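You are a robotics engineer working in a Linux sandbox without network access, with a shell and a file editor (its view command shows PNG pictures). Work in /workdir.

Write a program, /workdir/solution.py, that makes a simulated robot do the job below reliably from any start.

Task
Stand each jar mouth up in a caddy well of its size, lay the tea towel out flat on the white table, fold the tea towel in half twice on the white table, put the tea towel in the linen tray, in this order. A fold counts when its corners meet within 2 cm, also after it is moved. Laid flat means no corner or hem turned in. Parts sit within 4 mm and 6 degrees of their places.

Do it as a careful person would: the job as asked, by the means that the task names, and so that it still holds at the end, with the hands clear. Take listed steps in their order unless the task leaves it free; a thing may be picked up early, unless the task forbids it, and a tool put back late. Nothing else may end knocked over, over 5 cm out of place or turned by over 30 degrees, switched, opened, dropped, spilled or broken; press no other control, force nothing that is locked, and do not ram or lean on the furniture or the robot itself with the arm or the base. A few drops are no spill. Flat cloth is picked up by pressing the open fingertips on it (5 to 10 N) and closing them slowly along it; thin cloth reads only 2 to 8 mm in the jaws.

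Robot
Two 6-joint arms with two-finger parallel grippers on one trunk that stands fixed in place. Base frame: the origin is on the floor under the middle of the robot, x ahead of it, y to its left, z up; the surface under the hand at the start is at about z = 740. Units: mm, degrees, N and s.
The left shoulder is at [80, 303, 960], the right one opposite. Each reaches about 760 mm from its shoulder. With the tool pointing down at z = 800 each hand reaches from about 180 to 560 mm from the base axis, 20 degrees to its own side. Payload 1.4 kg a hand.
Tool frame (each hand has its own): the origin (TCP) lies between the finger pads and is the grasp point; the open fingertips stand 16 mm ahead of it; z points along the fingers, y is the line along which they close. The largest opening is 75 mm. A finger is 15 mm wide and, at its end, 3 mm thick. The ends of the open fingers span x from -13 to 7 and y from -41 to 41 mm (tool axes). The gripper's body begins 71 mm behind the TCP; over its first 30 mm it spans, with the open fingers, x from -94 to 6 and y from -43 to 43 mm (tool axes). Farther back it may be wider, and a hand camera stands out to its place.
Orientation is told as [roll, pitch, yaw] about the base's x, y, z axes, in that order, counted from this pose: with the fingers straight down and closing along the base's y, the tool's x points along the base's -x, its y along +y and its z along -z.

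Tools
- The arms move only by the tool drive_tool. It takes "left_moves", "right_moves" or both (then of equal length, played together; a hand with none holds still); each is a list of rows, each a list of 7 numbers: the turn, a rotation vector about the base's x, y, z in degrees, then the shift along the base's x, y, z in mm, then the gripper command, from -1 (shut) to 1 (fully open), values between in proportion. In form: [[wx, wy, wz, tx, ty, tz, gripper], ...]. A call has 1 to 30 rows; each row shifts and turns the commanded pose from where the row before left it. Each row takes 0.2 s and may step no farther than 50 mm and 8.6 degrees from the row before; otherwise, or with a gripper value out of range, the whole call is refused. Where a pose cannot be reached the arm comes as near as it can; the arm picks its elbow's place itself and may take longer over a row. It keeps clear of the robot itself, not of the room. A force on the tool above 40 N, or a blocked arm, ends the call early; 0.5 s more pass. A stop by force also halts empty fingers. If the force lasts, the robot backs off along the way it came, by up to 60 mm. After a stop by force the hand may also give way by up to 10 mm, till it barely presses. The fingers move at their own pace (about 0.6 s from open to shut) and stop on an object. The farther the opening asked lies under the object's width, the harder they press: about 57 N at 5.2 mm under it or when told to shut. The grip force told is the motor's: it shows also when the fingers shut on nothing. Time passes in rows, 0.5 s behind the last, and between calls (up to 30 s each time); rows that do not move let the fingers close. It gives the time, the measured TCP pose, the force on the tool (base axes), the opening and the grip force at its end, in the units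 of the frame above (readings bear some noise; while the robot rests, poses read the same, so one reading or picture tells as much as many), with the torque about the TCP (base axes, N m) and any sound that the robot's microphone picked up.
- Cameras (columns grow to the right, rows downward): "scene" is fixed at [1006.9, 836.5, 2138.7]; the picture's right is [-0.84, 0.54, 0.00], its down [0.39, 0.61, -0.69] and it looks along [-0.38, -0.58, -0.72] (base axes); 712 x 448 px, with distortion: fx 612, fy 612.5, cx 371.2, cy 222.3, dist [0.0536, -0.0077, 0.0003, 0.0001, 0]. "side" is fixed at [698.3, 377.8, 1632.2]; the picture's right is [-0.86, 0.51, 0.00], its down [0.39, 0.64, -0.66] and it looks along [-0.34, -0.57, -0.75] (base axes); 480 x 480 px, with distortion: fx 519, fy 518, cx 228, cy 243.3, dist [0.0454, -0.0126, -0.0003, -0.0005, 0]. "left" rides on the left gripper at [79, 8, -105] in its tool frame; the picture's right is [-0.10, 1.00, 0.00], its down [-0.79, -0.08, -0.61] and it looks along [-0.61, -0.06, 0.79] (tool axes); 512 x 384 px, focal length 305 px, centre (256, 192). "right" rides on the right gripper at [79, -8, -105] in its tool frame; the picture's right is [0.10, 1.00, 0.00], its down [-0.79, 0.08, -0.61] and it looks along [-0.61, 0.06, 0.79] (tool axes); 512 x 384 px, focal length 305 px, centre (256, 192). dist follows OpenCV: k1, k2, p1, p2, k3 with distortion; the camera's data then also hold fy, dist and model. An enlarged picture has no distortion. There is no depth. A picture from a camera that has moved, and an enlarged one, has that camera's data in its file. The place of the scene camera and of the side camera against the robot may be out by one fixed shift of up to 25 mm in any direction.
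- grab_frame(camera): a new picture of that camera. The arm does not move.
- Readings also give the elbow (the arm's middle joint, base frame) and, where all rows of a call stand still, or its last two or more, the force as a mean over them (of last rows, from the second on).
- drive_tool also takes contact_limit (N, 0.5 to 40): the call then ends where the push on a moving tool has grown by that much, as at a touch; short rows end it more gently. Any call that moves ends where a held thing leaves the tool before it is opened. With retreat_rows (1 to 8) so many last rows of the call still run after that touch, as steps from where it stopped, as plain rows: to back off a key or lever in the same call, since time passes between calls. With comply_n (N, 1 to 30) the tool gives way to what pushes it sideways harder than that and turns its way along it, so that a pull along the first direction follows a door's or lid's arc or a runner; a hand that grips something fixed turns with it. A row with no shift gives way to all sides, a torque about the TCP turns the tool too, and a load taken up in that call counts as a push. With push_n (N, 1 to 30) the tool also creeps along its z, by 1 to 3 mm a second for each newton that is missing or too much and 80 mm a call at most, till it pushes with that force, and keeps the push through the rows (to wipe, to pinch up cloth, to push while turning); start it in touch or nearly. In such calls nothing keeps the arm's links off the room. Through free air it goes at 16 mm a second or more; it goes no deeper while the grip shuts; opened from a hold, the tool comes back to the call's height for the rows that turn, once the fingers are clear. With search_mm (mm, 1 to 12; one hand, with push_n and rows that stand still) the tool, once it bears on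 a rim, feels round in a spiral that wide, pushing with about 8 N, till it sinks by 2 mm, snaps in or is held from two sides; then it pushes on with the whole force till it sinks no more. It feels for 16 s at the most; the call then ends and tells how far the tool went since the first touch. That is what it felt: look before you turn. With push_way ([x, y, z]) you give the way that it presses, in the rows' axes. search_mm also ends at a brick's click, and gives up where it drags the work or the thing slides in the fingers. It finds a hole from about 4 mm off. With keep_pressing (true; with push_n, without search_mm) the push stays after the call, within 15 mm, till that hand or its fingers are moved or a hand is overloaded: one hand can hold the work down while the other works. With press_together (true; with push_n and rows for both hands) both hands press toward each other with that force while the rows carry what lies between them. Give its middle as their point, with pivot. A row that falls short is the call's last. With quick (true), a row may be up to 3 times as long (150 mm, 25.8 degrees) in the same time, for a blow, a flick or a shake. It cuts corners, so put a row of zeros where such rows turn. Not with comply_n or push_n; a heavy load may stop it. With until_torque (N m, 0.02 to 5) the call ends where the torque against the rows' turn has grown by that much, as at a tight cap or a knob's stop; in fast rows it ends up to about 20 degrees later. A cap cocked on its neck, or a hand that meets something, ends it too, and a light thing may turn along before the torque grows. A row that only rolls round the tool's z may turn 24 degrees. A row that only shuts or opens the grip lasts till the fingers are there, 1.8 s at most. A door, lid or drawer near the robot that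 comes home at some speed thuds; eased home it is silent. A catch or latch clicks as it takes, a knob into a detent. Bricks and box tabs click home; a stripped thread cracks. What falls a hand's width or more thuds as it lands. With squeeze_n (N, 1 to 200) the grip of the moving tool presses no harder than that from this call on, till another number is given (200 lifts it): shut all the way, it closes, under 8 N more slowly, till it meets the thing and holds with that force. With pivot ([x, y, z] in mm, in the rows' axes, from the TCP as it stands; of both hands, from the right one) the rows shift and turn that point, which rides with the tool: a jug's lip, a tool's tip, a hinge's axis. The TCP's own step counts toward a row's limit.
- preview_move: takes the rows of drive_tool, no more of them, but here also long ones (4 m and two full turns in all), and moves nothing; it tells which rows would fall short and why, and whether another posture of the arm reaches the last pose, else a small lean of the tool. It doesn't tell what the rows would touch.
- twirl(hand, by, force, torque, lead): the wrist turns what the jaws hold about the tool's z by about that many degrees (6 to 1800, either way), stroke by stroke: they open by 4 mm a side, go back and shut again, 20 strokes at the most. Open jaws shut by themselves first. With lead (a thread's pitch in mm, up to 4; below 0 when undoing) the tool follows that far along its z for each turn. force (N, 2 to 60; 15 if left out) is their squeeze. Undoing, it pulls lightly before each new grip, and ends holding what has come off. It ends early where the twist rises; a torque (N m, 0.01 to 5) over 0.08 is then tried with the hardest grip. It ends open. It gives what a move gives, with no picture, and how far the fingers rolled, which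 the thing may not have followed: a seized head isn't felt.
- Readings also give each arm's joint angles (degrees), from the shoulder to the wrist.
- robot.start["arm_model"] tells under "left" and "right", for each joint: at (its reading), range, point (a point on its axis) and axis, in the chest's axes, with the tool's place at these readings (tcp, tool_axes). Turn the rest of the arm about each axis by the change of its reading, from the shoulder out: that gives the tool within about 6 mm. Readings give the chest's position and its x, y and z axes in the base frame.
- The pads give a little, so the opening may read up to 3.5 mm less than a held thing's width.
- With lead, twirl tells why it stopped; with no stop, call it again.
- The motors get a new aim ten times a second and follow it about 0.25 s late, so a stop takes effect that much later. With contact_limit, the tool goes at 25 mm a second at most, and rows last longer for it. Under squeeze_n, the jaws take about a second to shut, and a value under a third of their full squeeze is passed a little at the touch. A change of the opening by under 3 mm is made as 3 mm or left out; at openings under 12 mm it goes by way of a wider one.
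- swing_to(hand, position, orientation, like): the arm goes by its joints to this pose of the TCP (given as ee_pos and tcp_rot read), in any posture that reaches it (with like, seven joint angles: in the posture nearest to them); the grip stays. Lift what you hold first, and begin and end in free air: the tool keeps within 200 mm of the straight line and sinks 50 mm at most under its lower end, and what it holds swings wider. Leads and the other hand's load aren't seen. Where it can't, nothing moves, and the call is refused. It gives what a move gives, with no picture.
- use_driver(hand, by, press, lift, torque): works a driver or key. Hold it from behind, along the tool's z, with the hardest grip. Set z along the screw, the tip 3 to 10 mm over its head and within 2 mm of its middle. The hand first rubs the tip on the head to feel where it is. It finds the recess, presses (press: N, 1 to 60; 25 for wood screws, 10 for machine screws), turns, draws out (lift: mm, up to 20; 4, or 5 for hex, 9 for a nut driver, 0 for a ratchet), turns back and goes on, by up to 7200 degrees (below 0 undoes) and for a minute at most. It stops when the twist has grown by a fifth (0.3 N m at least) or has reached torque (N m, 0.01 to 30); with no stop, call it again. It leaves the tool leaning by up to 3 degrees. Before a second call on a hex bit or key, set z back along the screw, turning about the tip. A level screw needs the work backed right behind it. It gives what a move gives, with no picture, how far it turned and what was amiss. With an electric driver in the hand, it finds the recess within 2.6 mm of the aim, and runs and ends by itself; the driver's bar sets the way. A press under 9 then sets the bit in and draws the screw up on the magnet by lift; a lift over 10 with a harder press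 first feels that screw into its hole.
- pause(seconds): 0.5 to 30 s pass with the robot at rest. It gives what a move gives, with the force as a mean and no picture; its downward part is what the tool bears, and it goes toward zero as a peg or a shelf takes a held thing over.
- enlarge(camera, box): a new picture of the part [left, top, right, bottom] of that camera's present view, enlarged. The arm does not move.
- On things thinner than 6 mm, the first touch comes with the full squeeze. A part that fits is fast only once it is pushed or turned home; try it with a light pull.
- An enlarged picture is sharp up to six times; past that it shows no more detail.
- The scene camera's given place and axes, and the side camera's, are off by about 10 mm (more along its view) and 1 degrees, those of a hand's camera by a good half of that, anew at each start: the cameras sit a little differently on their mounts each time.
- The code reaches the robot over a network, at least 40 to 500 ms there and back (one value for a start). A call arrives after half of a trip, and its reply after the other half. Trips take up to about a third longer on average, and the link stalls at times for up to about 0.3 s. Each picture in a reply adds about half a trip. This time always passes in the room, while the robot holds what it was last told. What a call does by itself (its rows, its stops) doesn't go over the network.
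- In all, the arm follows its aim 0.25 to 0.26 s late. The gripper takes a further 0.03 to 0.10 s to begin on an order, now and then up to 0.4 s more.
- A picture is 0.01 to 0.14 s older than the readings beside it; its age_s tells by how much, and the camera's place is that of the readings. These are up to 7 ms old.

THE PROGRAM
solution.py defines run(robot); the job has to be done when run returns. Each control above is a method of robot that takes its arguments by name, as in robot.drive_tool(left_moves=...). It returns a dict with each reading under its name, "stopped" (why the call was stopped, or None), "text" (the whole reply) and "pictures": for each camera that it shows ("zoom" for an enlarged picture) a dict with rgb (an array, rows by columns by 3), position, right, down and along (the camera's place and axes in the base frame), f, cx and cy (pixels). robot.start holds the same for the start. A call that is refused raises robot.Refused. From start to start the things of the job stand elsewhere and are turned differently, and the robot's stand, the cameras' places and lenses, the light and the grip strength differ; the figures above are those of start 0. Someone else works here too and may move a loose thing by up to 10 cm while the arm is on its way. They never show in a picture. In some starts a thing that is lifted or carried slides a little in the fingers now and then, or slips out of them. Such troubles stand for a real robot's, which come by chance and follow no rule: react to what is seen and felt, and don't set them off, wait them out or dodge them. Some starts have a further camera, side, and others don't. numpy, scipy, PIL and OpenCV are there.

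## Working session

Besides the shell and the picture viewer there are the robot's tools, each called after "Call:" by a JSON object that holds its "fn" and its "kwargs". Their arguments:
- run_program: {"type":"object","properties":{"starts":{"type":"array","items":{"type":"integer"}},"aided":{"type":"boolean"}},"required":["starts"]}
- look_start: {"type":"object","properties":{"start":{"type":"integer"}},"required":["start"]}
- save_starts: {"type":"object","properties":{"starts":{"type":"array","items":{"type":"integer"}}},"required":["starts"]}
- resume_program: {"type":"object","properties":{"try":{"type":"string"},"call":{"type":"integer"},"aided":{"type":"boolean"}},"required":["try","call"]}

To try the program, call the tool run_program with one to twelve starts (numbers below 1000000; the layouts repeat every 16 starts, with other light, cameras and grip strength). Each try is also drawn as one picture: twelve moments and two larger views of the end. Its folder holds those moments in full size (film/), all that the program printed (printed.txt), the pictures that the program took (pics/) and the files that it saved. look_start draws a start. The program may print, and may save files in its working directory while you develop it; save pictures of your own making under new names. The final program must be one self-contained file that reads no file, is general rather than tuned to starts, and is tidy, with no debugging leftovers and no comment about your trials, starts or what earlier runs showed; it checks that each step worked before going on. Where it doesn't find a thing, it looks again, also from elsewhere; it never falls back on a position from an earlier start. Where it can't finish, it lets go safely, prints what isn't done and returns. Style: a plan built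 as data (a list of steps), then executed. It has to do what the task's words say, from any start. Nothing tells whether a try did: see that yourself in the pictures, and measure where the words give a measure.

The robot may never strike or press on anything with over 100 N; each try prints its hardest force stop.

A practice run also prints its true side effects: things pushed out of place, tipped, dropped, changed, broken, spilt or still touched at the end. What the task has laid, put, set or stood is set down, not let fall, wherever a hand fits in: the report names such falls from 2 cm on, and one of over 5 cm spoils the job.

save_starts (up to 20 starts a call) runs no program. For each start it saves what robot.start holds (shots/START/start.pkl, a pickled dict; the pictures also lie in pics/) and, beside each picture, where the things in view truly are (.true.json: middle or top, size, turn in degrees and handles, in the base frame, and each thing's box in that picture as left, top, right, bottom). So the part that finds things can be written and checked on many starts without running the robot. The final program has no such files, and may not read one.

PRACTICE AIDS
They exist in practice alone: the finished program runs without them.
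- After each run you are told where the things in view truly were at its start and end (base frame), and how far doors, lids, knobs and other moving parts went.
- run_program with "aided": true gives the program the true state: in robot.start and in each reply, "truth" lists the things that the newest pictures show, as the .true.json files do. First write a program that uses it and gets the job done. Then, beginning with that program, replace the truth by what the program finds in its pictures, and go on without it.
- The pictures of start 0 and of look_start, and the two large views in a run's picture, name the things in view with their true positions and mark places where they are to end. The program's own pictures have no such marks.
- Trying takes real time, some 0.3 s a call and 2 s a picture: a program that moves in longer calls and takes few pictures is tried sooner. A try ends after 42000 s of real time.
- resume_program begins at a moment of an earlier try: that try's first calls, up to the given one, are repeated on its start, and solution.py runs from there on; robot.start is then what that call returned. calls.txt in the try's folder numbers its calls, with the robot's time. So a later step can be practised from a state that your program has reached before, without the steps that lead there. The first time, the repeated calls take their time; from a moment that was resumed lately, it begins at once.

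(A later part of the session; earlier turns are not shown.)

```bash
cd /workdir && cat > /tmp/e.py <<'E'
import sys; sys.path.insert(0,'dev'); from ed import *
between('72_towel_haul.py','    def postures(self','    def check_hold','''    def shifted(self, arm, index, shift):
        """An arm's posture at a point or part of its path, with the hand shifted."""
        position, tool = arm.forward(self.paths[arm][index])
        return arm.inverse(position + shift, tool)

''')
between('72_towel_haul.py','    def pinch(self','    def advance','''    def press(self, arms, force):
        """Presses open fingertips on their spots; those that come down beside them try again."""
        shifts = {arm: np.zeros(3) for arm in arms}
        for attempt in range(4):
            self.rig.follow({arm: straight(arm, arm.joints, self.shifted(arm, SUBSTEPS, shift + NEAR * UP))
                             for arm, shift in shifts.items()}, speed=0.4, rest=0)
            self.rig.follow({arm: [self.shifted(arm, SUBSTEPS, shift - 3 * UP)] for arm, shift in shifts.items()},
                            speed=0.15, press=force, rest=2)
            misses = {arm: at_height(arm.tip - arm.tip_at(self.paths[arm][SUBSTEPS]), 0.0) for arm in shifts}
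            shifts = {arm: shifts[arm] - 0.8 * miss for arm, miss in misses.items() if norm(miss) > self.kind.within + attempt}
            if not shifts:
                return

    def pinch(self):
        """Closes the fingers along the cloth, again and harder where they catch none."""
        rig, arms = self.rig, list(self.paths)
        for attempt in range(4):
            self.press(arms, self.kind.force + 1.5 * attempt)
            aims = {}
            for pull in self.pulls:
                arm, (position, tool) = pull.arm, pull.arm.pose
                inward = -self.kind.lead * tool[:, 1] * (tool[:, 1] @ heading(pull.outward[0]))
                aims[arm] = arm.aim + np.outer([0.3, 0.55, 0.8, 1, 1, 1], arm.inverse(position + inward, tool) - arm.joints)
            rig.send({arm: aims[arm] for arm in arms}, self.kind.opening * np.array([1, 0.8, 0.6, 0.4, 0, 0]))
            arms = [arm for arm in arms if arm.width < 1.4]
            if not arms:
                return
            rig.follow({arm: [self.shifted(arm, SUBSTEPS, NEAR * UP)] for arm in arms}, speed=0.3)
            rig.set_jaws(dict.fromkeys(arms, self.kind.opening))
        raise Trouble("the fingers do not catch the towel")

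''')
sub('72_towel_haul.py',('''            position, tool = arm.forward(self.paths[arm][last:])
            self.paths[arm][last:] = arm.inverse(position + shift, tool)
''','''            self.paths[arm][last:] = self.shifted(arm, slice(last, None), shift)
'''),('self.rig.settle(self.postures(last), within=3, tries=2)','self.rig.settle({arm: path[last] for arm, path in self.paths.items()}, within=6, tries=1)'),
('    force: float = 2.0\n','    within: float\n    force: float = 4.0\n'),
('Pinch(50, 25, 3.0), Pinch(50, 25, 0.5), Pinch(36, 0, 6.0)','Pinch(50, 25, 3.0, 7), Pinch(50, 25, 0.5, 12), Pinch(46, 0, 6.0, 3)'),
('HOVER, NEAR = 70.0, 14.0','HOVER, NEAR = 70.0, 20.0'))
sub('74_towel_steps.py',('Pinch(40, 20, 6.0)','Pinch(46, 23, 6.0, 4)'),('inset=28','inset=32'))
sub('/workdir/dev/tw.py',("    trace('advance',","    trace('follow',lambda r,rig,paths,*a,**k:[(a.name[0],(a.tip-a.tip_at(p[-1])).round(1),float(a.force[2])) for a,p in paths.items()] if k.get('press') else ...,Rig)\n    trace('send',lambda r,rig,aims,op=None:... if op is None else [(a.name[0],a.width,a.grip_force) for a in aims],Rig)\n    trace('advance',"))
E
python3 /tmp/e.py; sed -i "s/'015' in/'017' in/" dev/x_r3.py; python3 build.py x_r3.py; python3 - <<'E'
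import re
s=open('dev/fake.py').read()
print('ok')
E
python3 -c "
import sys; sys.path.insert(0,'dev'); import sol"; grep -n "postures(" dev/tw.py src/7*.py
```

```text
2489 lines
ok
dev/tw.py:52:    h.rig.settle(h.postures(last),3,tries=2); h.rig.set_jaws(dict.fromkeys(h.paths,h.kind.opening)); shot(); h.release(); shot()
```

```bash
cd /workdir && python3 - <<'E'
import sys; sys.path.insert(0,'dev'); from ed import *
sub('/workdir/dev/tw.py',('h.rig.settle(h.postures(last),3,tries=2); ',''))
sub('/workdir/dev/fake.py',('np.array([170.,170])','np.array([150.,190])'),
('[[u,-170,741],[u,170,741.]]','[[u*.8,-190,741],[u*.8,190,741.]]'),('[[-170,u,741],[170,u,741.]]','[[-150,u,741],[150,u,741.]]'),
("        s.room=t14","        if len(sys.argv)>2: s.pose={a.name:a.forward(a.aim) for a in pickle.load(open('/workdir/'+sys.argv[2],'rb'))[0].arms}\n        s.room=t14"))
E
time python3 dev/fake.py 9 runs/010_start9/t292.pk; cut -c1-150 /tmp/fake_start9/out.txt | tail -12
```

```text
           ~^^^^^^^^
  File "/workdir/solution.py", line 345, in follow
    lengths = np.max([row_lengths(arm, path) for arm, path in paths.items()], axis=0)
    return _wrapreduction(a, np.maximum, 'max', axis, None, out,
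                          keepdims=keepdims, initial=initial, where=where)
    return ufunc.reduce(obj, axis, dtype, out, **passkwargs)
           ~~~~~~~~~~~~^^^^^^^^^^^^^^^^^^^^^^^^^^^^^^^^^^^^^
ValueError: setting an array element with a sequence. The requested array has an inhomogeneous shape after 1 dimensions. The detected shape was (2,) +

[17 27s r11 c12] END maxrss 290
real	0m12.785s
user	0m12.029s
sys	0m0.722s
```

```bash
cd /workdir && python3 - <<'E'
import sys; sys.path.insert(0,'dev'); from ed import *
sub('62_jar_move.py',('np.linspace(0, 1, int(norm(there - here) / 10) + 3)[:, None]','np.linspace(0, 1, 14)[:, None]'))
E
python3 build.py x_r3.py; time python3 dev/fake.py 9 runs/010_start9/t292.pk; cut -c1-150 /tmp/fake_start9/out.txt | tail -4
```

```text
2489 lines
[131 185s r33 c34]     [424. 123. 833.] [[427, -8, 743], [350, -144, 756], [405, -34, 787], [479, 73, 741]]
[137 192s r35 c36] see_towel ('t137', 'area 0.81 seen 1.00', 'sides', array([329., 273., 334., 285.]), 'true', array([157., 127., 138.,  97.]), array(
[137 192s r35 c36] SAVED t137 after call 137
[137 192s r35 c36] END maxrss 308
real	0m36.296s
user	0m34.545s
sys	0m1.708s
```

Call:
{"fn": "resume_program", "kwargs": {"try": "010_start9", "call": 292, "aided": true}}

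```text
start 9: the program ran to its end; ended at 755 s after 113 calls; force stops 0; side effects: none; picture: runs/017_start9/film.png
truly, at the start (base frame, mm): jar caddy middle [341.0, 380.0, 757.0], turned -100.0 degrees; small washed jar middle [348.0, 146.0, 773.0], turned -1.0 degrees; small washed jar middle [639.0, 257.0, 773.0], turned -112.0 degrees; large washed jar middle [497.0, 218.0, 787.0], turned 13.0 degrees; large washed jar middle [301.0, 229.0, 787.0], turned -15.0 degrees; tea towel middle [419.0, -26.0, 761.0], its own corners [[428.0, -3.0, 743.0], [353.0, -140.0, 756.0], [407.0, -29.0, 787.0], [479.0, 79.0, 741.0]], 23% lying open; white table top [442.0, -35.0, 740.0], turned 90.0 degrees; tray top [342.0, -355.0, 744.0], turned -90.0 degrees; linen tray middle [342.0, -355.0, 752.0], turned -90.0 degrees
truly, at the end (base frame, mm): jar caddy middle [340.0, 381.0, 757.0], turned -101.0 degrees; small washed jar middle [233.0, 400.0, 783.0], turned 33.0 degrees; small washed jar middle [292.0, 389.0, 783.0], turned -24.0 degrees; large washed jar middle [362.0, 377.0, 797.0], turned 22.0 degrees; large washed jar middle [439.0, 362.0, 797.0], turned 50.0 degrees; tea towel middle [363.0, 58.0, 753.0], its own corners [[399.0, -122.0, 742.0], [364.0, 151.0, 741.0], [275.0, 80.0, 741.0], [264.0, 35.0, 741.0]], 31% lying open; white table top [442.0, -35.0, 740.0], turned 90.0 degrees; tray top [342.0, -355.0, 744.0], turned -90.0 degrees
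```

Call:
{"fn": "resume_program", "kwargs": {"try": "010_start9", "call": 292, "aided": true}}

```text
start 9: the program ran to its end; ended at 753 s after 113 calls; force stops 0; side effects: none; picture: runs/018_start9/film.png
truly, at the start (base frame, mm): jar caddy middle [341.0, 380.0, 757.0], turned -100.0 degrees; small washed jar middle [348.0, 146.0, 773.0], turned -1.0 degrees; small washed jar middle [639.0, 257.0, 773.0], turned -112.0 degrees; large washed jar middle [497.0, 218.0, 787.0], turned 13.0 degrees; large washed jar middle [301.0, 229.0, 787.0], turned -15.0 degrees; tea towel middle [419.0, -26.0, 761.0], its own corners [[428.0, -3.0, 743.0], [353.0, -140.0, 756.0], [407.0, -29.0, 787.0], [479.0, 79.0, 741.0]], 23% lying open; white table top [442.0, -35.0, 740.0], turned 90.0 degrees; tray top [342.0, -355.0, 744.0], turned -90.0 degrees; linen tray middle [342.0, -355.0, 752.0], turned -90.0 degrees
truly, at the end (base frame, mm): jar caddy middle [340.0, 381.0, 757.0], turned -101.0 degrees; small washed jar middle [233.0, 400.0, 783.0], turned 33.0 degrees; small washed jar middle [292.0, 389.0, 783.0], turned -24.0 degrees; large washed jar middle [362.0, 377.0, 797.0], turned 22.0 degrees; large washed jar middle [439.0, 362.0, 797.0], turned 50.0 degrees; tea towel middle [497.0, -92.0, 747.0], its own corners [[575.0, -177.0, 745.0], [548.0, -179.0, 764.0], [512.0, -184.0, 766.0], [517.0, -181.0, 744.0]], 25% lying open; white table top [442.0, -35.0, 740.0], turned 90.0 degrees; tray top [342.0, -355.0, 744.0], turned -90.0 degrees
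```

```bash
cd /workdir; cat > dev/c.sh <<'E'
#!/bin/bash
grep -v SAVED | sed 's/array//g; s/\. *,/,/g; s/\.\]/]/g; s/[()]//g; s/, */ /g; s/  */ /g; s/ r[0-9]* c[0-9]*\]/]/'"; s/'//g"
E
chmod +x dev/c.sh; cat runs/017_start9/out.txt runs/018_start9/out.txt | dev/c.sh
```

```text
[6 573s] see_towel t006 area 0.75 seen 1.00 sides [379 225 342 251] true [312 195 375 152] [6 4 1 1] err [51 64 9 23] 0.77
[11 599s] follow [l [-6 0.6 3. ] 11.6 r [0.8 1.5 4.3] 11.0]
[12 606s] send [l 3.2 10.6 r 2.9 11.1]
[14 606s] pinch c3.2 gap144 l [412 147]>[283 189] r [ 430 -138]>[ 283 -148] [3.2 10.6 [-4 3 0] 2.9 11.1 [ 4 -11 1]]
[16 613s] advance 312 307 [2.7 2.7]
[17 615s] advance 338 314 [2.9 2.7]
[20 620s] carry [2.7 [ 2 -16 -2] 2.7 [ 2 15 -1]] [[561 -208 744] [584 178 751] [280 172 755] [287 -137 741]]
[24 624s] release [[562 -207 745] [584 178 751] [276 186 741] [289 -141 741]] 0.97
[30 636s] see_towel t030 area 0.96 seen 1.00 sides [296 379 302 368] true [385 308 327 281] [ 5 11 1 1] err [13 4 12 42] 0.97
[35 663s] follow [r [0.6 0.7 3.1] 9.5 l [-1.5 -1.6 1.6] 6.7]
[36 666s] send [r 2.6 44.4 l 2.3 52.6]
[38 666s] pinch c0.5 gap101 r [ 406 -170]>[ 474 -141] l [429 174]>[534 198] [2.6 44.4 [-1 0 -0] 2.3 52.6 [ 1 -2 -1]]
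[41 669s] [ 401. -170. 753] [[539 -200 743] [551 185 751] [288 197 741] [296 -156 741]]
[44 671s] [ 371. -153. 797] [[489 -186 743] [510 196 751] [287 209 741] [294 -154 741]]
[47 674s] [ 292. -109. 884] [[281 -136 764] [361 237 751] [344 246 747] [291 -113 774]]
[50 677s] [ 383. -123. 827] [[317 -143 741] [360 241 741] [349 247 741] [316 -113 741]]
[53 679s] [ 428. -132. 785] [[326 -148 741] [374 239 741] [364 245 741] [325 -118 741]]
[56 681s] [ 475. -141. 752] [[351 -151 741] [407 235 741] [400 239 741] [347 -129 741]]
[59 684s] [ 475. -140. 753] [[350 -151 741] [406 234 741] [399 238 741] [348 -128 741]]
[63 687s] release [[350 -151 741] [406 234 741] [399 238 741] [348 -128 741]] 0.5
[65 687s] [ 481. -152. 825] [[350 -151 741] [406 234 741] [399 238 741] [348 -128 741]]
[71 696s] see_towel t071 area 0.46 seen 1.00 sides [141 380 143 367] true [389 8 370 23] [1 1 1 1] err [27 7 4 11] 0.5
[75 713s] follow [l [-2.7 -2.1 2.9] 6.8]
[77 717s] follow [l [-6.9 2.1 3. ] 12.8]
[79 720s] follow [l [-5.9 1.3 2.7] 11.0]
[80 723s] send [l 2.1 35.6]
[81 723s] pinch c0.3 gap999 l [437 40]>[389 155] [2.1 35.6 [ 1 -4 -1]]
[84 726s] [438. 36. 762] [[351 -145 741] [404 226 741] [384 215 741] [341 -127 741]]
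[87 729s] [403. 13. 816] [[351 -147 741] [409 223 741] [348 166 741] [339 -129 741]]
[90 732s] [316. -49. 921] [[350 -152 742] [352 137 745] [263 -14 741] [270 -30 742]]
[93 734s] [344. 48. 847] [[351 -152 741] [358 132 745] [261 18 741] [273 -33 741]]
[96 737s] [363. 100. 794] [[369 -151 742] [360 133 746] [268 39 741] [260 -11 741]]
[99 739s] [381. 153. 750] [[398 -122 741] [365 153 741] [277 80 741] [270 40 741]]
[102 740s] [382. 154. 749] [[396 -127 742] [364 145 741] [275 77 741] [263 32 741]]
[105 744s] release [[396 -127 742] [365 147 741] [275 77 741] [263 32 741]] 0.31
[107 744s] [391. 166. 832] [[396 -127 742] [365 147 741] [275 77 741] [263 32 741]]
[113 755s] see_towel t113 area 0.27 seen 1.00 sides [229 224 229 224] true [275 114 46 207] [2 1 1 1] err [ 21 63 112 72] 0.31
[113 755s] END maxrss 302
[6 573s] see_towel t006 area 0.75 seen 1.00 sides [379 225 342 250] true [312 195 375 152] [6 4 1 1] err [51 63 9 23] 0.77
[11 599s] follow [l [-5.4 0.8 3.1] 11.0 r [1.4 0.5 4.3] 9.2]
[12 606s] send [l 3.2 8.7 r 2.2 52.7]
[14 606s] pinch c3.2 gap149 l [412 147]>[283 189] r [ 432 -142]>[ 283 -148] [3.2 8.7 [-4 7 0] 2.2 52.7 [ 5 -8 2]]
[16 614s] advance 314 309 [2.9 2.2]
[17 616s] advance 338 326 [2.9 2.2]
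[20 621s] carry [2.9 [ 2 -9 -1] 2.2 [-0 8 -3]] [[569 -196 743] [584 187 751] [280 179 755] [278 -138 742]]
[24 625s] release [[570 -196 744] [584 187 751] [277 193 741] [282 -152 741]] 0.98
[30 637s] see_towel t030 area 0.98 seen 1.00 sides [298 379 302 365] true [383 307 345 292] [ 4 11 1 1] err [12 4 10 21] 0.98
[35 660s] follow [l [-5.9 1.3 2.8] 11.7 r [ 1.1 -0.6 5.2] 14.7]
[37 664s] follow [l [-5.3 1 2.9] 11.9]
[38 670s] send [l 2.2 44.5 r 2.6 12.3]
[40 670s] pinch c0.7 gap109 l [309 185]>[542 174] r [ 295 -148]>[ 523 -169] [2.2 44.5 [-3 0 -0] 2.6 12.3 [-1 0 2]]
[43 673s] [324. 185. 757] [[569 -190 744] [564 193 751] [326 205 758] [313 -178 758]]
[46 676s] [374. 181. 811] [[570 -189 745] [564 193 751] [376 202 812] [361 -183 806]]
[49 678s] [423. 178. 835] [[571 -189 745] [564 193 751] [425 199 837] [411 -188 832]]
[52 680s] [478. 175. 811] [[572 -188 745] [564 193 751] [479 196 814] [466 -192 808]]
[55 682s] [523. 173. 772] [[572 -188 745] [565 193 751] [525 193 774] [507 -195 770]]
[58 684s] [543. 173. 762] [[572 -188 745] [567 192 752] [544 193 764] [523 -197 761]]
[61 687s] [543. 172. 762] [[572 -188 745] [566 193 751] [524 188 766] [517 -194 744]]
[65 691s] release [[572 -188 745] [566 193 751] [527 179 784] [514 -193 744]] 0.49
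[67 691s] [577. 173. 830] [[572 -188 745] [566 193 751] [528 179 785] [514 -193 744]]
[73 700s] see_towel t073 area 0.42 seen 1.00 sides [141 382 114 377] true [381 53 375 58] [ 5 11 45 4] err [10 2 39 49] 0.49
[77 714s] follow [l [-8.4 -0.2 2.3] 9.4]
[79 717s] follow [l [-4.3 0 2.2] 12.1]
[80 720s] send [l 3.0 33.9]
[81 720s] pinch c1.3 gap999 l [506 161]>[ 493 -148] [3.0 33.9 [ 3 9 -1]]
[84 722s] [505. 141. 765] [[571 -184 745] [557 129 768] [536 148 780] [513 -188 744]]
[87 725s] [503. 76. 836] [[571 -184 745] [546 50 846] [513 15 828] [514 -188 744]]
[90 727s] [503. 6. 867] [[571 -184 745] [545 -23 885] [501 -50 856] [514 -188 744]]
[93 730s] [498. -64. 835] [[571 -184 745] [537 -93 851] [484 -106 818] [514 -188 744]]
[96 732s] [ 492. -119. 775] [[571 -184 745] [532 -144 793] [496 -160 765] [514 -188 744]]
[99 734s] [ 493. -148. 761] [[571 -184 745] [535 -169 786] [502 -184 769] [513 -188 744]]
[102 736s] [ 494. -147. 762] [[571 -184 745] [540 -181 774] [509 -187 770] [513 -188 744]]
[105 741s] release [[571 -184 745] [544 -186 764] [508 -190 766] [513 -187 744]] 0.25
[107 741s] [ 489. -177. 822] [[571 -184 745] [544 -186 764] [508 -190 766] [513 -187 744]]
[113 752s] see_towel t113 area 0.20 seen 1.00 sides [136 158 134 186] true [33 36 23 58] [ 5 24 26 4] err [20 11 45 40] 0.25
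[113 752s] END maxrss 302
```

```bash
cd /workdir && grep END runs/017_start9/out.txt runs/018_start9/out.txt; ls -la --time-style=full-iso runs/01[678]_start9/{solution.py,t006.png,film.png} | cut -c30-; python3 - <<'E'
import cv2,numpy as np
ims=[]
for f in ('017_start9/f1','017_start9/f2'):
    a=cv2.imread(f'runs/{f}.png'); ims+=[a[:300],a[640:940]]
cv2.imwrite('view/a.png',np.vstack(ims))
ims=[]
for f in ('018_start9/f1','018_start9/f2'):
    a=cv2.imread(f'runs/{f}.png'); ims+=[a[:300],a[640:940]]
cv2.imwrite('view/b.png',np.vstack(ims))
E
```

```text
runs/017_start9/out.txt:[113 755s r1541 c36] END maxrss 302
runs/018_start9/out.txt:[113 752s r1253 c27] END maxrss 302
104 1970-01-01 00:00:00.000000000 +0000 runs/016_start9/film.png
953 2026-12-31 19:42:51.713072436 +0000 runs/016_start9/solution.py
327 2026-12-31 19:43:15.425071371 +0000 runs/016_start9/t006.png
621 1970-01-01 00:00:00.000000000 +0000 runs/017_start9/film.png
133 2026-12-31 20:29:56.667269262 +0000 runs/017_start9/solution.py
345 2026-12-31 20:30:28.252944152 +0000 runs/017_start9/t006.png
364 1970-01-01 00:00:00.000000000 +0000 runs/018_start9/film.png
133 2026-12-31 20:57:01.812872587 +0000 runs/018_start9/solution.py
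725 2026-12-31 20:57:33.188871178 +0000 runs/018_start9/t006.png
```

View /workdir/view/a.png

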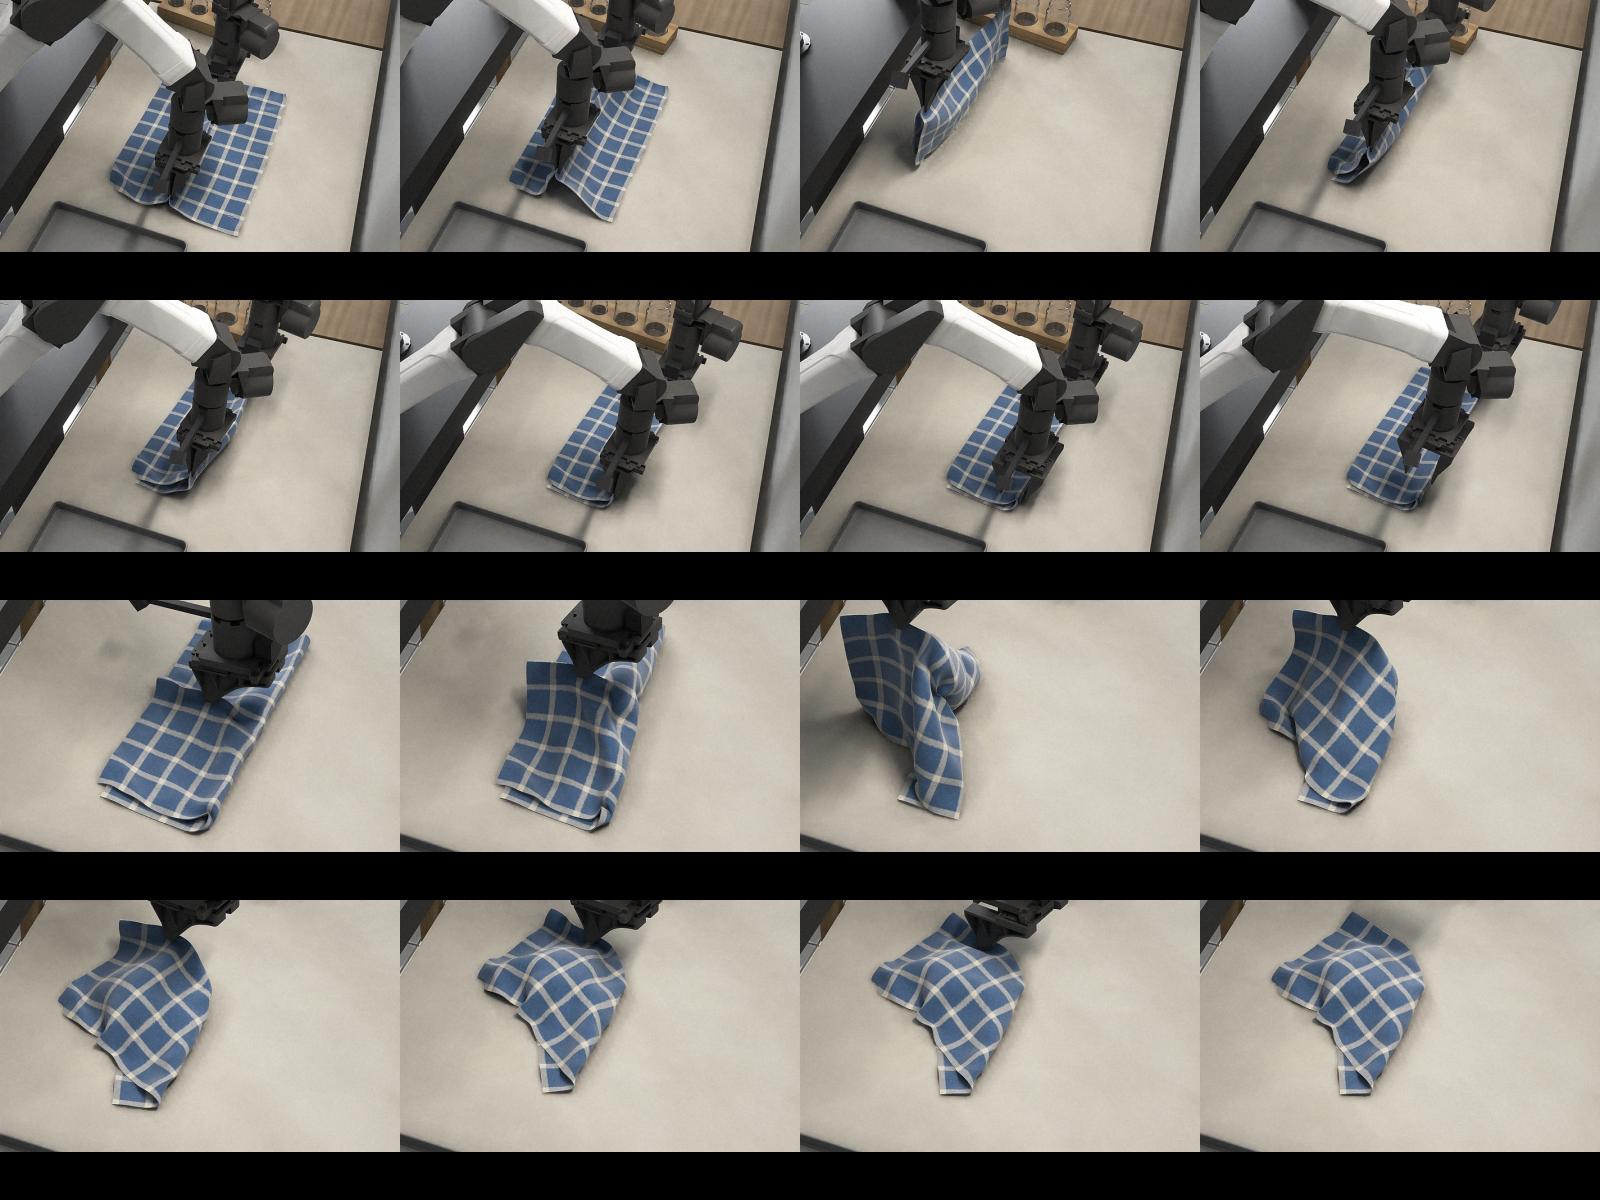

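View /workdir/view/b.png

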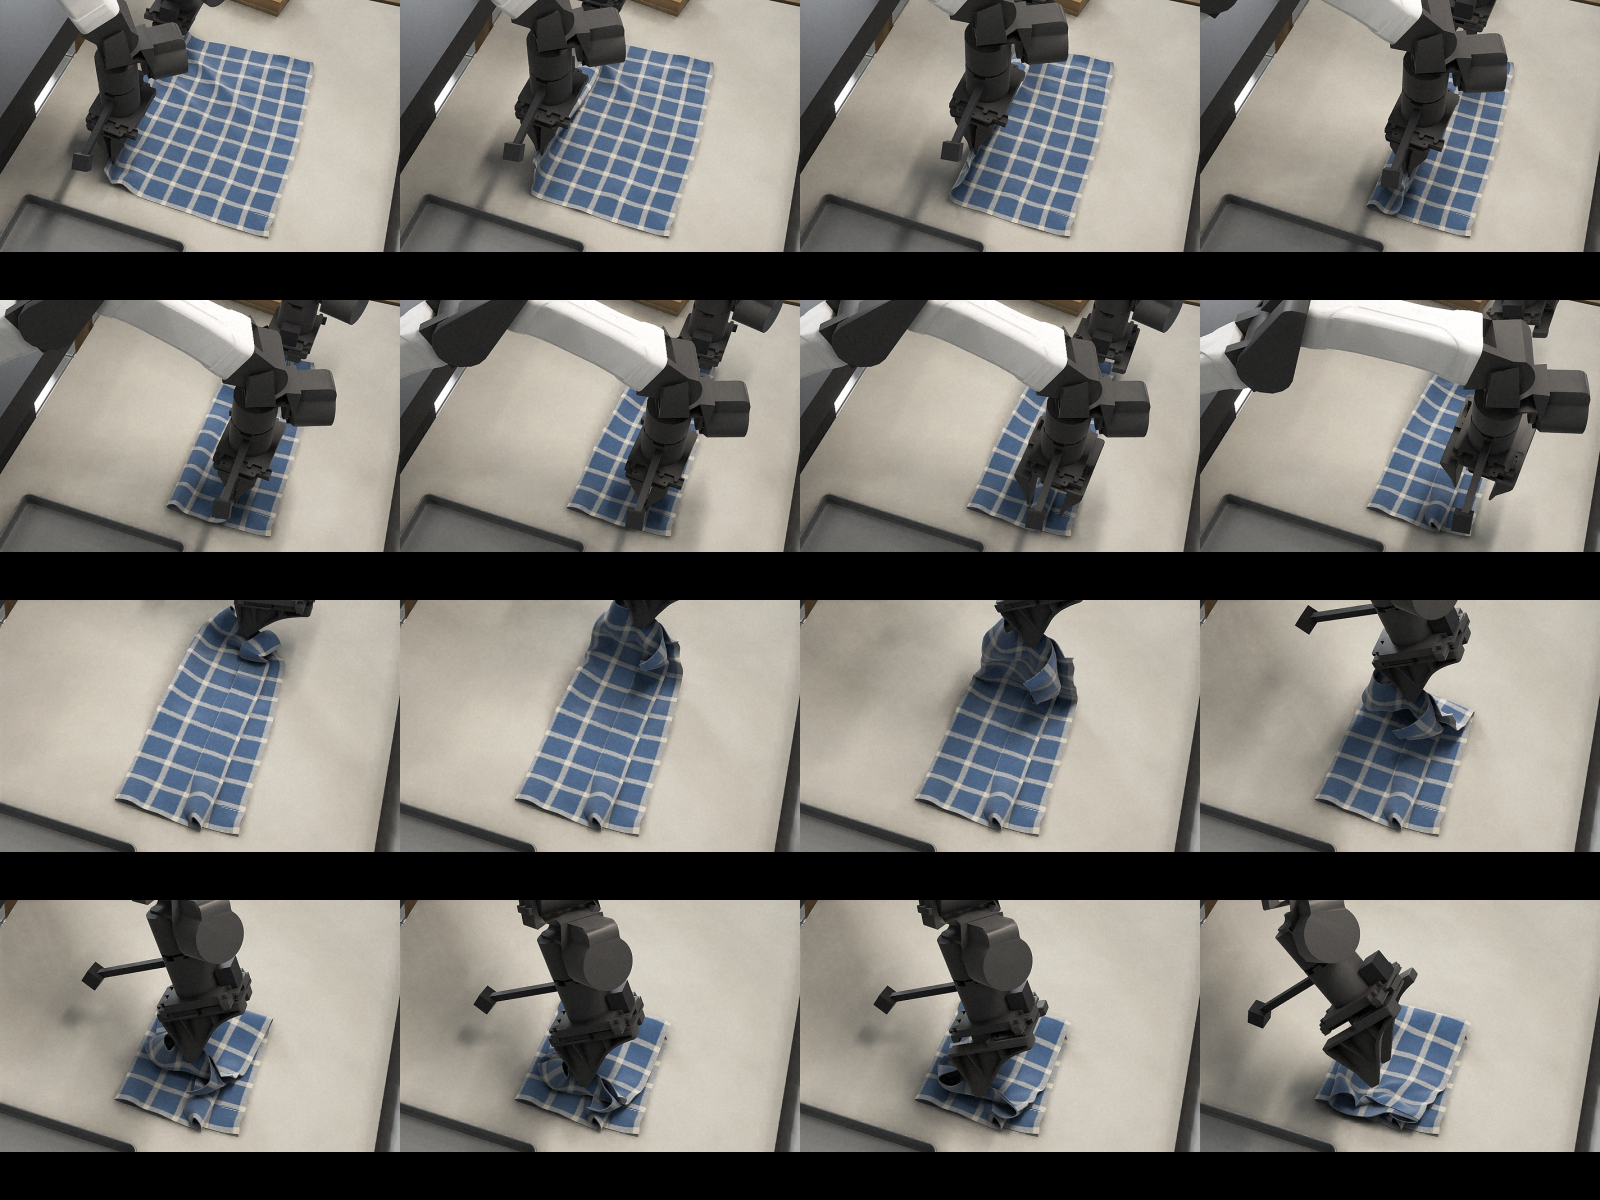

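```bash
cd /workdir
cat > dev/t30.py <<'E'
from lg import *
from sol import *
import types
exec(open('dev/jr.py').read()); exec(open('dev/tw.py').read())
st,known=pickle.load(open('runs/014_start9/t064.pk','rb')); V=logviews('014_start9',st); vs=[V[k] for k in V if 58<k<=64]
tw=Towel(st.room,vs); q=tw.corners(); c=towel_truth(st,types.SimpleNamespace(known=known)); print(q[:,:2].round(),c[:,:2].round())
offs=np.arange(-10,17,2.)
for s in range(4):
    a,b=q[s],q[(s+1)%4]; n=-left_of(unit(b-a)); P=np.linspace(a,b,120)[10:-10,None]+offs[:,None]*n+2*UP
    print('side',s,'true',np.sort((c-a)@n)[2:].round())
    for v in vs:
        px=v.project(P); ok=(sample(v.unhidden(),px,0)>.9).all(1)
        if ok.sum()<15: continue
        L=np.log(sample(v.rgb.astype(np.float32),px)[ok]+12); L=np.median(L-L[:,-1:],0)
        print(' ',v.camera.name[:2],'R',(-100*L[:,0]).round().astype(int),'T',(100*(L[:,2]-L[:,0])).round().astype(int))
E
python3 dev/t30.py
```

```text
[[ 283. -116.]
 [ 578. -166.]
 [ 649.  196.]
 [ 355.  260.]] [[ 594. -170.]
 [ 651.  199.]
 [ 356.  262.]
 [ 301. -109.]]
side 0 true [-10.   1.]
  le R [62 63 64 64 64 57 30 15 13 12  5  0  0  0] T [41 42 43 42 40 33 19 13  9  6  4  2  1  0]
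  ri R [80 80 81 80 81 73 30 12 11 14 19  4  1  0] T [57 56 59 58 56 44 23 14  9  7  4  1  0  0]
  sc R [76 76 75 74 77 52 15  6 11 21 20  2 -1  0] T [56 56 55 53 50 31 18 12  9  5  2  1  0  0]
  si R [54 54 55 54 52 44 33 22 14  9  5  3  1  0] T [35 34 35 32 30 24 19 14 10  7  5  3  1  0]
side 1 true [ 2. 17.]
  le R [62 61 60 55 41 23 12  8  5  2  0  0  0  0] T [44 41 37 32 25 17 12  8  6  3  2  1  0  0]
  ri R [71 71 71 72 72 73 63 32 17 15 12  5  0  0] T [49 49 49 50 49 46 37 22 14  9  5  3  1  0]
  sc R [67 69 67 68 67 69 67 31  5  6  6  4  0  0] T [50 52 53 53 50 51 45 25 13  9  6  2  1  0]
  si R [60 61 61 61 60 58 50 38 27 17 10  5  2  0] T [39 40 40 39 37 34 28 21 17 12  7  4  2  0]
side 2 true [2. 3.]
  le R [75 74 74 74 74 74 55  7 -1  0  0  0  0  0] T [50 50 50 50 49 44 27  8  2  0  0  0  0  0]
  ri R [60 67 69 71 68 54 34 13  3 -1 -1  0  0  0] T [40 44 44 43 38 26 18 12  7  4  2  1  0  0]
  sc R [68 69 69 69 72 73 53 21  1 -3 -1  0  0  0] T [47 47 46 46 45 39 26 15  7  4  2  0  0  0]
  si R [67 67 67 67 64 57 45 27 10  3  1  1  1  0] T [45 45 43 41 36 27 20 13  7  3  1  0  0  0]
side 3 true [-17.  -1.]
  le R [86 87 87 86 87 89 87 66 24  4  3  2  0  0] T [55 55 55 55 54 54 50 26  7  1  0  0  0  0]
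  ri R [79 79 80 80 81 70 32  4  0  1  1  0  0  0] T [50 51 51 50 48 34 17  5  2  0  0  0  0  0]
  sc R [76 76 75 75 77 74 31  0 -2  0  0  0  0  0] T [49 50 49 48 47 37 17  6  3  1  0  0  0  0]
  si R [69 70 70 70 68 57 42 23 10  4  1  1  0  0] T [45 46 45 43 38 27 19 10  6  3  1  0  0  0]
```

```bash
cd /workdir && grep -h see_towel runs/010_start*/out.txt | dev/c.sh | awk '$6>0.55{print $1,$4,$6}' | tr '\n' ';'; grep -l "area 0.[6-9]" runs/010_start*/out.txt; cat > dev/t30.py <<'E'
from lg import *
from sol import *
import types
from scipy.ndimage import gaussian_filter1d as g1
exec(open('dev/jr.py').read()); exec(open('dev/tw.py').read())
st,known=pickle.load(open('runs/014_start9/t064.pk','rb')); V=logviews('014_start9',st); vs=[V[k] for k in V if 58<k<=64]
tw=Towel(st.room,vs); q=tw.corners()
offs=np.arange(-6,17,2.)
for s in range(4):
    a,b=q[s],q[(s+1)%4]; n=-left_of(unit(b-a)); P=np.linspace(a,b,160)[10:-10,None]+offs[:,None]*n+2*UP
    for v in vs:
        px=v.project(P); ok=(sample(v.unhidden(),px,0)>.9).all(1)
        if ok.sum()<15: continue
        L=sample(v.rgb.astype(np.float32),px)[ok][...,0]; L=L-g1(L,8,axis=0)
        print(s,v.camera.name[:2],(100*(L*L[:,:1]).sum(0)/(L[:,0]**2).sum()).round().astype(int),L[:,0].std().round())
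v=vs[2]
for s in (0,1):
    a,b,c,d=np.roll(q,-s,0); u=unit(b-a); t=np.arange(-20,norm(b-a)+20,.5); P=(np.linspace(a,d,60)[5:-5,None]+t[:,None]*u)+2*UP
    R=np.median(sample(v.rgb[...,0].astype(np.float32),v.project(P[20:30])),0); m=(np.percentile(R,20)+np.percentile(R,85))/2; x=t[1:][np.diff(R>m)!=0]; print(x,np.diff(x))
E
python3 dev/t30.py
```

```text
[281 t281 0.66;[292 t292 0.73;runs/010_start8/out.txt
runs/010_start9/out.txt
0 le [100 100 104 101  88  73  66  60  36   8  -1   0] 21.0
0 ri [100  98  99  94  70  51  49  48  23   0  -2  -1] 33.0
0 sc [100  98 100  85  60  50  50  42  14   1  -1   0] 35.0
0 si [100 101 100  98  92  78  59  37  15  -5 -20 -26] 18.0
1 le [100  96  89  76  64  56  42  24   9   1   0   0] 25.0
1 ri [                 100                  100                  101                  101                   95                   75                   55                   50                   42
                   18                    3 -9223372036854775808] 30.0
1 sc [100  99 101  99  99  76  46  43  42  19   2   0] 33.0
1 si [100  99 100  99  94  87  78  67  53  38  24  12] 21.0
2 le [100  96  96  94  73  12  -1   1   0   1   0  -1] 30.0
2 ri [100 101  97  87  70  49  36  26  19   9   0  -6] 27.0
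2 sc [100  99  97  97  84  52  22  11   8   5   2   1] 30.0
2 si [100  98  95  86  63  32  12   5   3   2   1   0] 20.0
3 le [100 100  97  89  85  65  16  -3  -2  -1   0  -1] 32.0
3 ri [100  99  94  79  48   8  -3  -2  -1   0   0   0] 31.0
3 sc [100 100 100  90  56  12  -2   0  -1   0  -1  -1] 31.0
3 si [100  98  94  81  55  27  10   4   3   3   2   0] 22.0
[ -2.5  28.5  36.5  68.5  76.5 107.5 116.  147.5 155.5 187.5 196.  227.  235.  266.  274.  303.5] [31.   8.  32.   8.  31.   8.5 31.5  8.  32.   8.5 31.   8.  31.   8.  29.5]
[-10.   -9.    0.5  29.5  37.   67.5  75.5 106.  115.  145.  154.  184.5 193.5 222.5 232.  261.  269.5 299.  308.5 339.  347.5 379.5] [ 1.   9.5 29.   7.5 30.5  8.  30.5  9.  30.   9.  30.5  9.  29.   9.5 29.   8.5 29.5  9.5 30.5  8.5 32. ]/workdir/dev/t30.py:15: RuntimeWarning: invalid value encountered in cast
  print(s,v.camera.name[:2],(100*(L*L[:,:1]).sum(0)/(L[:,0]**2).sum()).round().astype(int),L[:,0].std().round())
```

```bash
cd /workdir && python3 - <<'E'
import sys; sys.path.insert(0,'dev'); import truth
for n in (0,3,9,11):
    print([{k:v for k,v in t.items() if k not in('own_corners','box')} for t in truth.things(n) if 'towel' in t['name'] or 'tray' in t['name']][:3 if n==0 else 1])
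E
cat dev/t14.py | head -16; grep -n "def rectangle_outline" -A22 src/35_calib.py; grep -n "class Landmark" -A62 src/35_calib.py | grep -n "def \|half" ; sed -n 86,150p src/40_find.py
```

```text
[{'name': 'tea towel', 'centre': [337.0, -373.0, 763.0], 'corners': [[214.0, -416.0, 763.0], [238.0, -442.0, 771.0], [457.0, -370.0, 753.0], [469.0, -296.0, 741.0]], 'top_z': 802.0, 'lies_open': 0.23}, {'name': 'linen tray', 'centre': [26.0, -528.0, 752.0], 'size': [215.0, 255.0, 25.0], 'yaw': -135.0, 'tilt': 0, 'foot_top_z': [740.0, 765.0]}]
[{'name': 'tea towel', 'centre': [543.0, -67.0, 764.0], 'corners': [[535.0, 52.0, 741.0], [501.0, -184.0, 754.0], [623.0, -112.0, 751.0], [559.0, 83.0, 741.0]], 'top_z': 823.0, 'lies_open': 0.22}]
[{'name': 'tea towel', 'centre': [419.0, -26.0, 761.0], 'corners': [[353.0, -140.0, 756.0], [408.0, -144.0, 760.0], [501.0, 54.0, 750.0], [451.0, 118.0, 741.0]], 'top_z': 801.0, 'lies_open': 0.23}]
[{'name': 'tea towel', 'centre': [476.0, 243.0, 761.0], 'corners': [[466.0, 404.0, 756.0], [472.0, 104.0, 744.0], [498.0, 110.0, 772.0], [493.0, 400.0, 742.0]], 'top_z': 802.0, 'lies_open': 0.25}]
from lg import *
from sol import *
import truth,time,types
def fake_station(s):
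    r=types.SimpleNamespace(start=pickle.load(open(f'/workdir/shots/{s}/start.pkl','rb')))
    st=Station(r); T={t['name']:t for t in truth.things(s)}
    tt=T.get('white table',dict(top=[323,-373,740],yaw=45)); st.room.table=Landmark.table([*tt['top'][:2],tt['yaw']*DEG])
    c=T['jar caddy']; st.room.caddy=Landmark.caddy([*c['centre'][:2],(c['yaw']+90)*DEG])
    c=T.get('linen tray') or T['tray']; st.room.tray=Landmark.tray([*(c.get('centre') or c['top'])[:2],(c['yaw']+90)*DEG])
    st.room.jars=[Jar(JAR_KINDS[t['size'][1]>50],at_height(t['centre'],740)) for t in truth.things(s) if 'washed' in t['name']]
    return st
def sim(st):
    o=[]
    while any(j.well is None for j in st.room.jars) and len(o)<7:
        try: x=JarPlanner(st).next_transfer()
        except Trouble as e: return o+[(-99,str(e))]
23:def rectangle_outline(half, z, step, mix, inset=4.0, is_rim=False):
24-    points, normals = [], []
25-    for axis, sign in itertools.product((0, 1), (-1, 1)):
26-        for t in np.arange(inset - half[1 - axis], half[1 - axis] - inset, step):
27-            points.append(np.roll([sign * half[axis], t], axis))
28-            normals.append(np.roll([sign, 0], axis))
29-    return Outline(at_height(points, z), at_height(normals, 0.0), mix, is_rim)
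30-
31-
32-def well_outline():
33-    ring = heading(np.arange(0, 2 * np.pi, np.pi / 16))
34-    points = [radius * ring + [x, 0, CADDY_TOP] for x, radius in zip(WELL_PLACES, WELL_RADII)]
35-    return Outline(np.vstack(points), np.vstack([-ring] * 4), (1, 0, 0))
36-
37-
38-class Landmark:
39-    """A rigid, oblong thing of known shape; `place` is its x, y and heading."""
40-
41-    def __init__(self, place, half, top, outlines):
42-        self.place, self.half, self.top, self.outlines = np.array(place, float), half, top, outlines
43-
44-    @classmethod
45-    def caddy(cls, place):
4:41-    def __init__(self, place, half, top, outlines):
5:42-        self.place, self.half, self.top, self.outlines = np.array(place, float), half, top, outlines
8:45-    def caddy(cls, place):
13:50-    def table(cls, place):
17:54-    def tray(cls, place):
22:59-    def axes(self):
26:63-    def middle(self):
30:67-    def corners(self):
31:68-        return self.to_room(at_height(self.half * [[1, 1], [-1, 1], [-1, -1], [1, -1]], self.top))
34:71-    def edges(self):
40:77-    def to_room(self, points):
43:80-    def to_own(self, points):
46:83-    def outside(self, points):
48:85-        beyond = abs(self.to_own(at_height(points, 0.0))[..., :2]) - self.half
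52:89-def solve_pose(view, points, pixels, across, tolerance):
    def to_cells(self, points):
        return (np.asarray(points)[..., :2] - self.origin) / self.cell


def best_rectangle(grid, evidence, half, allowed):
    """The score and place of the oblong whose sides have most `evidence(outward normal)`."""
    middle, size = (len(allowed) - 1) / 2, allowed.shape
    reach, best = np.round(half / grid.cell).astype(int), (-np.inf, None)
    for degrees in np.arange(0, 180, grid.cell / half[0] / DEG):
        warp = cv2.getRotationMatrix2D((middle, middle), degrees, 1)
        axes, score = turn_about(2, degrees * DEG)[:2, :2], 0
        for axis, way in itertools.product((0, 1), (1, -1)):
            side = cv2.blur(cv2.warpAffine(evidence(np.float32(way * axes[:, axis])), warp, size),
                            tuple(np.roll([1, 2 * reach[1 - axis] - 3], axis).tolist()))
            score = score + np.sqrt(np.maximum(np.roll(side, -way * reach[axis], 1 - axis), 0)) / 4
        _, peak, _, cell = cv2.minMaxLoc(score * cv2.warpAffine(np.float32(allowed), warp, size))
        if peak > best[0]:
            best = (peak, [*grid.to_room(middle + axes @ (np.array(cell) - middle)), degrees * DEG])
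    return best


def edge_directions(shade):
    slopes = np.array(np.gradient(blur(shade, 0.8))[::-1])
    return slopes / (np.hypot(*slopes) + 0.04)


def find_moved_caddy(views, caddy):
    """The score and place of the best match of the caddy's edges near where it was."""
    grid, best = Grid(caddy.middle, 300, 3), (-np.inf, None)
    slopes = grid.merge(views, CADDY_TOP, lambda colours: edge_directions(np.log(colours + 20) @ [2, 0, -1.2]))
    for turn in np.arange(-45, 46, 1.5) * DEG:
        points, normals, _ = Landmark.caddy(caddy.place + [0, 0, turn]).edges
        pattern = np.zeros((111, 111, 2), np.float32)
        columns, rows = np.rint(grid.to_cells(points)).astype(int).T - 45
        pattern[rows, columns] = -normals[:, :2] / len(points)
        _, peak, _, cell = cv2.minMaxLoc(cv2.matchTemplate(np.float32(np.dstack(slopes)), pattern, cv2.TM_CCORR))
        best = max(best, (peak, [*grid.to_room(np.add(cell, 55)), caddy.place[2] + turn]))
    return best


def find_table(views, caddy):
    """The white table is the bright oblong that the caddy stands on or at."""
    grid = Grid(caddy.middle, 1150, 8)
    slopes = grid.merge(views, TABLE_Z, lambda colours: edge_directions(np.log(colours[..., 1:].mean(axis=2) + 20)))
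    near_caddy = norm(grid.points - caddy.middle[:2]) < norm(TABLE_HALF) + 80
    return best_rectangle(grid, lambda normal: -np.tensordot(normal, slopes, 1), TABLE_HALF, near_caddy)


def find_tray(views, table, caddy):
    """The tray's walls show as a dark, colourless frame."""
    def dark_line(colours):
        shade = np.log(colours + 20)
        tint = shade[..., 2] - shade[..., 0]
        coloured = cv2.dilate(np.uint8(abs(tint - cv2.blur(tint, (41, 41))) > 0.2), disc(3))
        depth = cv2.morphologyEx(shade[..., 1], cv2.MORPH_BLACKHAT, disc(7))
        return np.clip(depth / 0.4 - 0.15, 0, 1) * (1 - coloured)

    grid = Grid(table.middle, 600, 4)
    lines = grid.merge(views, (TRAY_TOP + TRAY_FLOOR) / 2, dark_line)
    lines *= (table.outside(grid.points) < -4) & (caddy.outside(grid.points) > 25)
    return best_rectangle(grid, lambda normal: lines, TRAY_HALF - 2, table.outside(grid.points) < -30)
```

```bash
cd /workdir && tail -22 runs/010_start5/out.txt | grep -v '\^\^\|~~'; tail -3 runs/010_start6/out.txt
```

```text
Traceback (most recent call last):
  File "solution.py", line 2338, in run
    try: experiment(SPY)
  File "solution.py", line 2415, in experiment
    survey(st); save(st,'survey'); stand_jars(st); save(st,'jars')
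  File "solution.py", line 1512, in survey
    views = calibrate_on_table(station, calibrate_on_caddy(station))
  File "solution.py", line 1425, in calibrate_on_caddy
    views += calibrate_arm(station, arm)
  File "solution.py", line 1406, in calibrate_arm
    station.visit(arm, sorted(postures[lowest > min(0.45, 0.75 * lowest.max())][:60], key=worth, reverse=True))
  File "solution.py", line 1285, in visit
    raise Trouble(f"the {arm.name} arm has no clear way")
<run_path>.Trouble: the right arm has no clear way

[22 52s r175 c4] END maxrss 169
<run_path>.Trouble: the right arm has no clear way

[22 54s r181 c4] END maxrss 161
```

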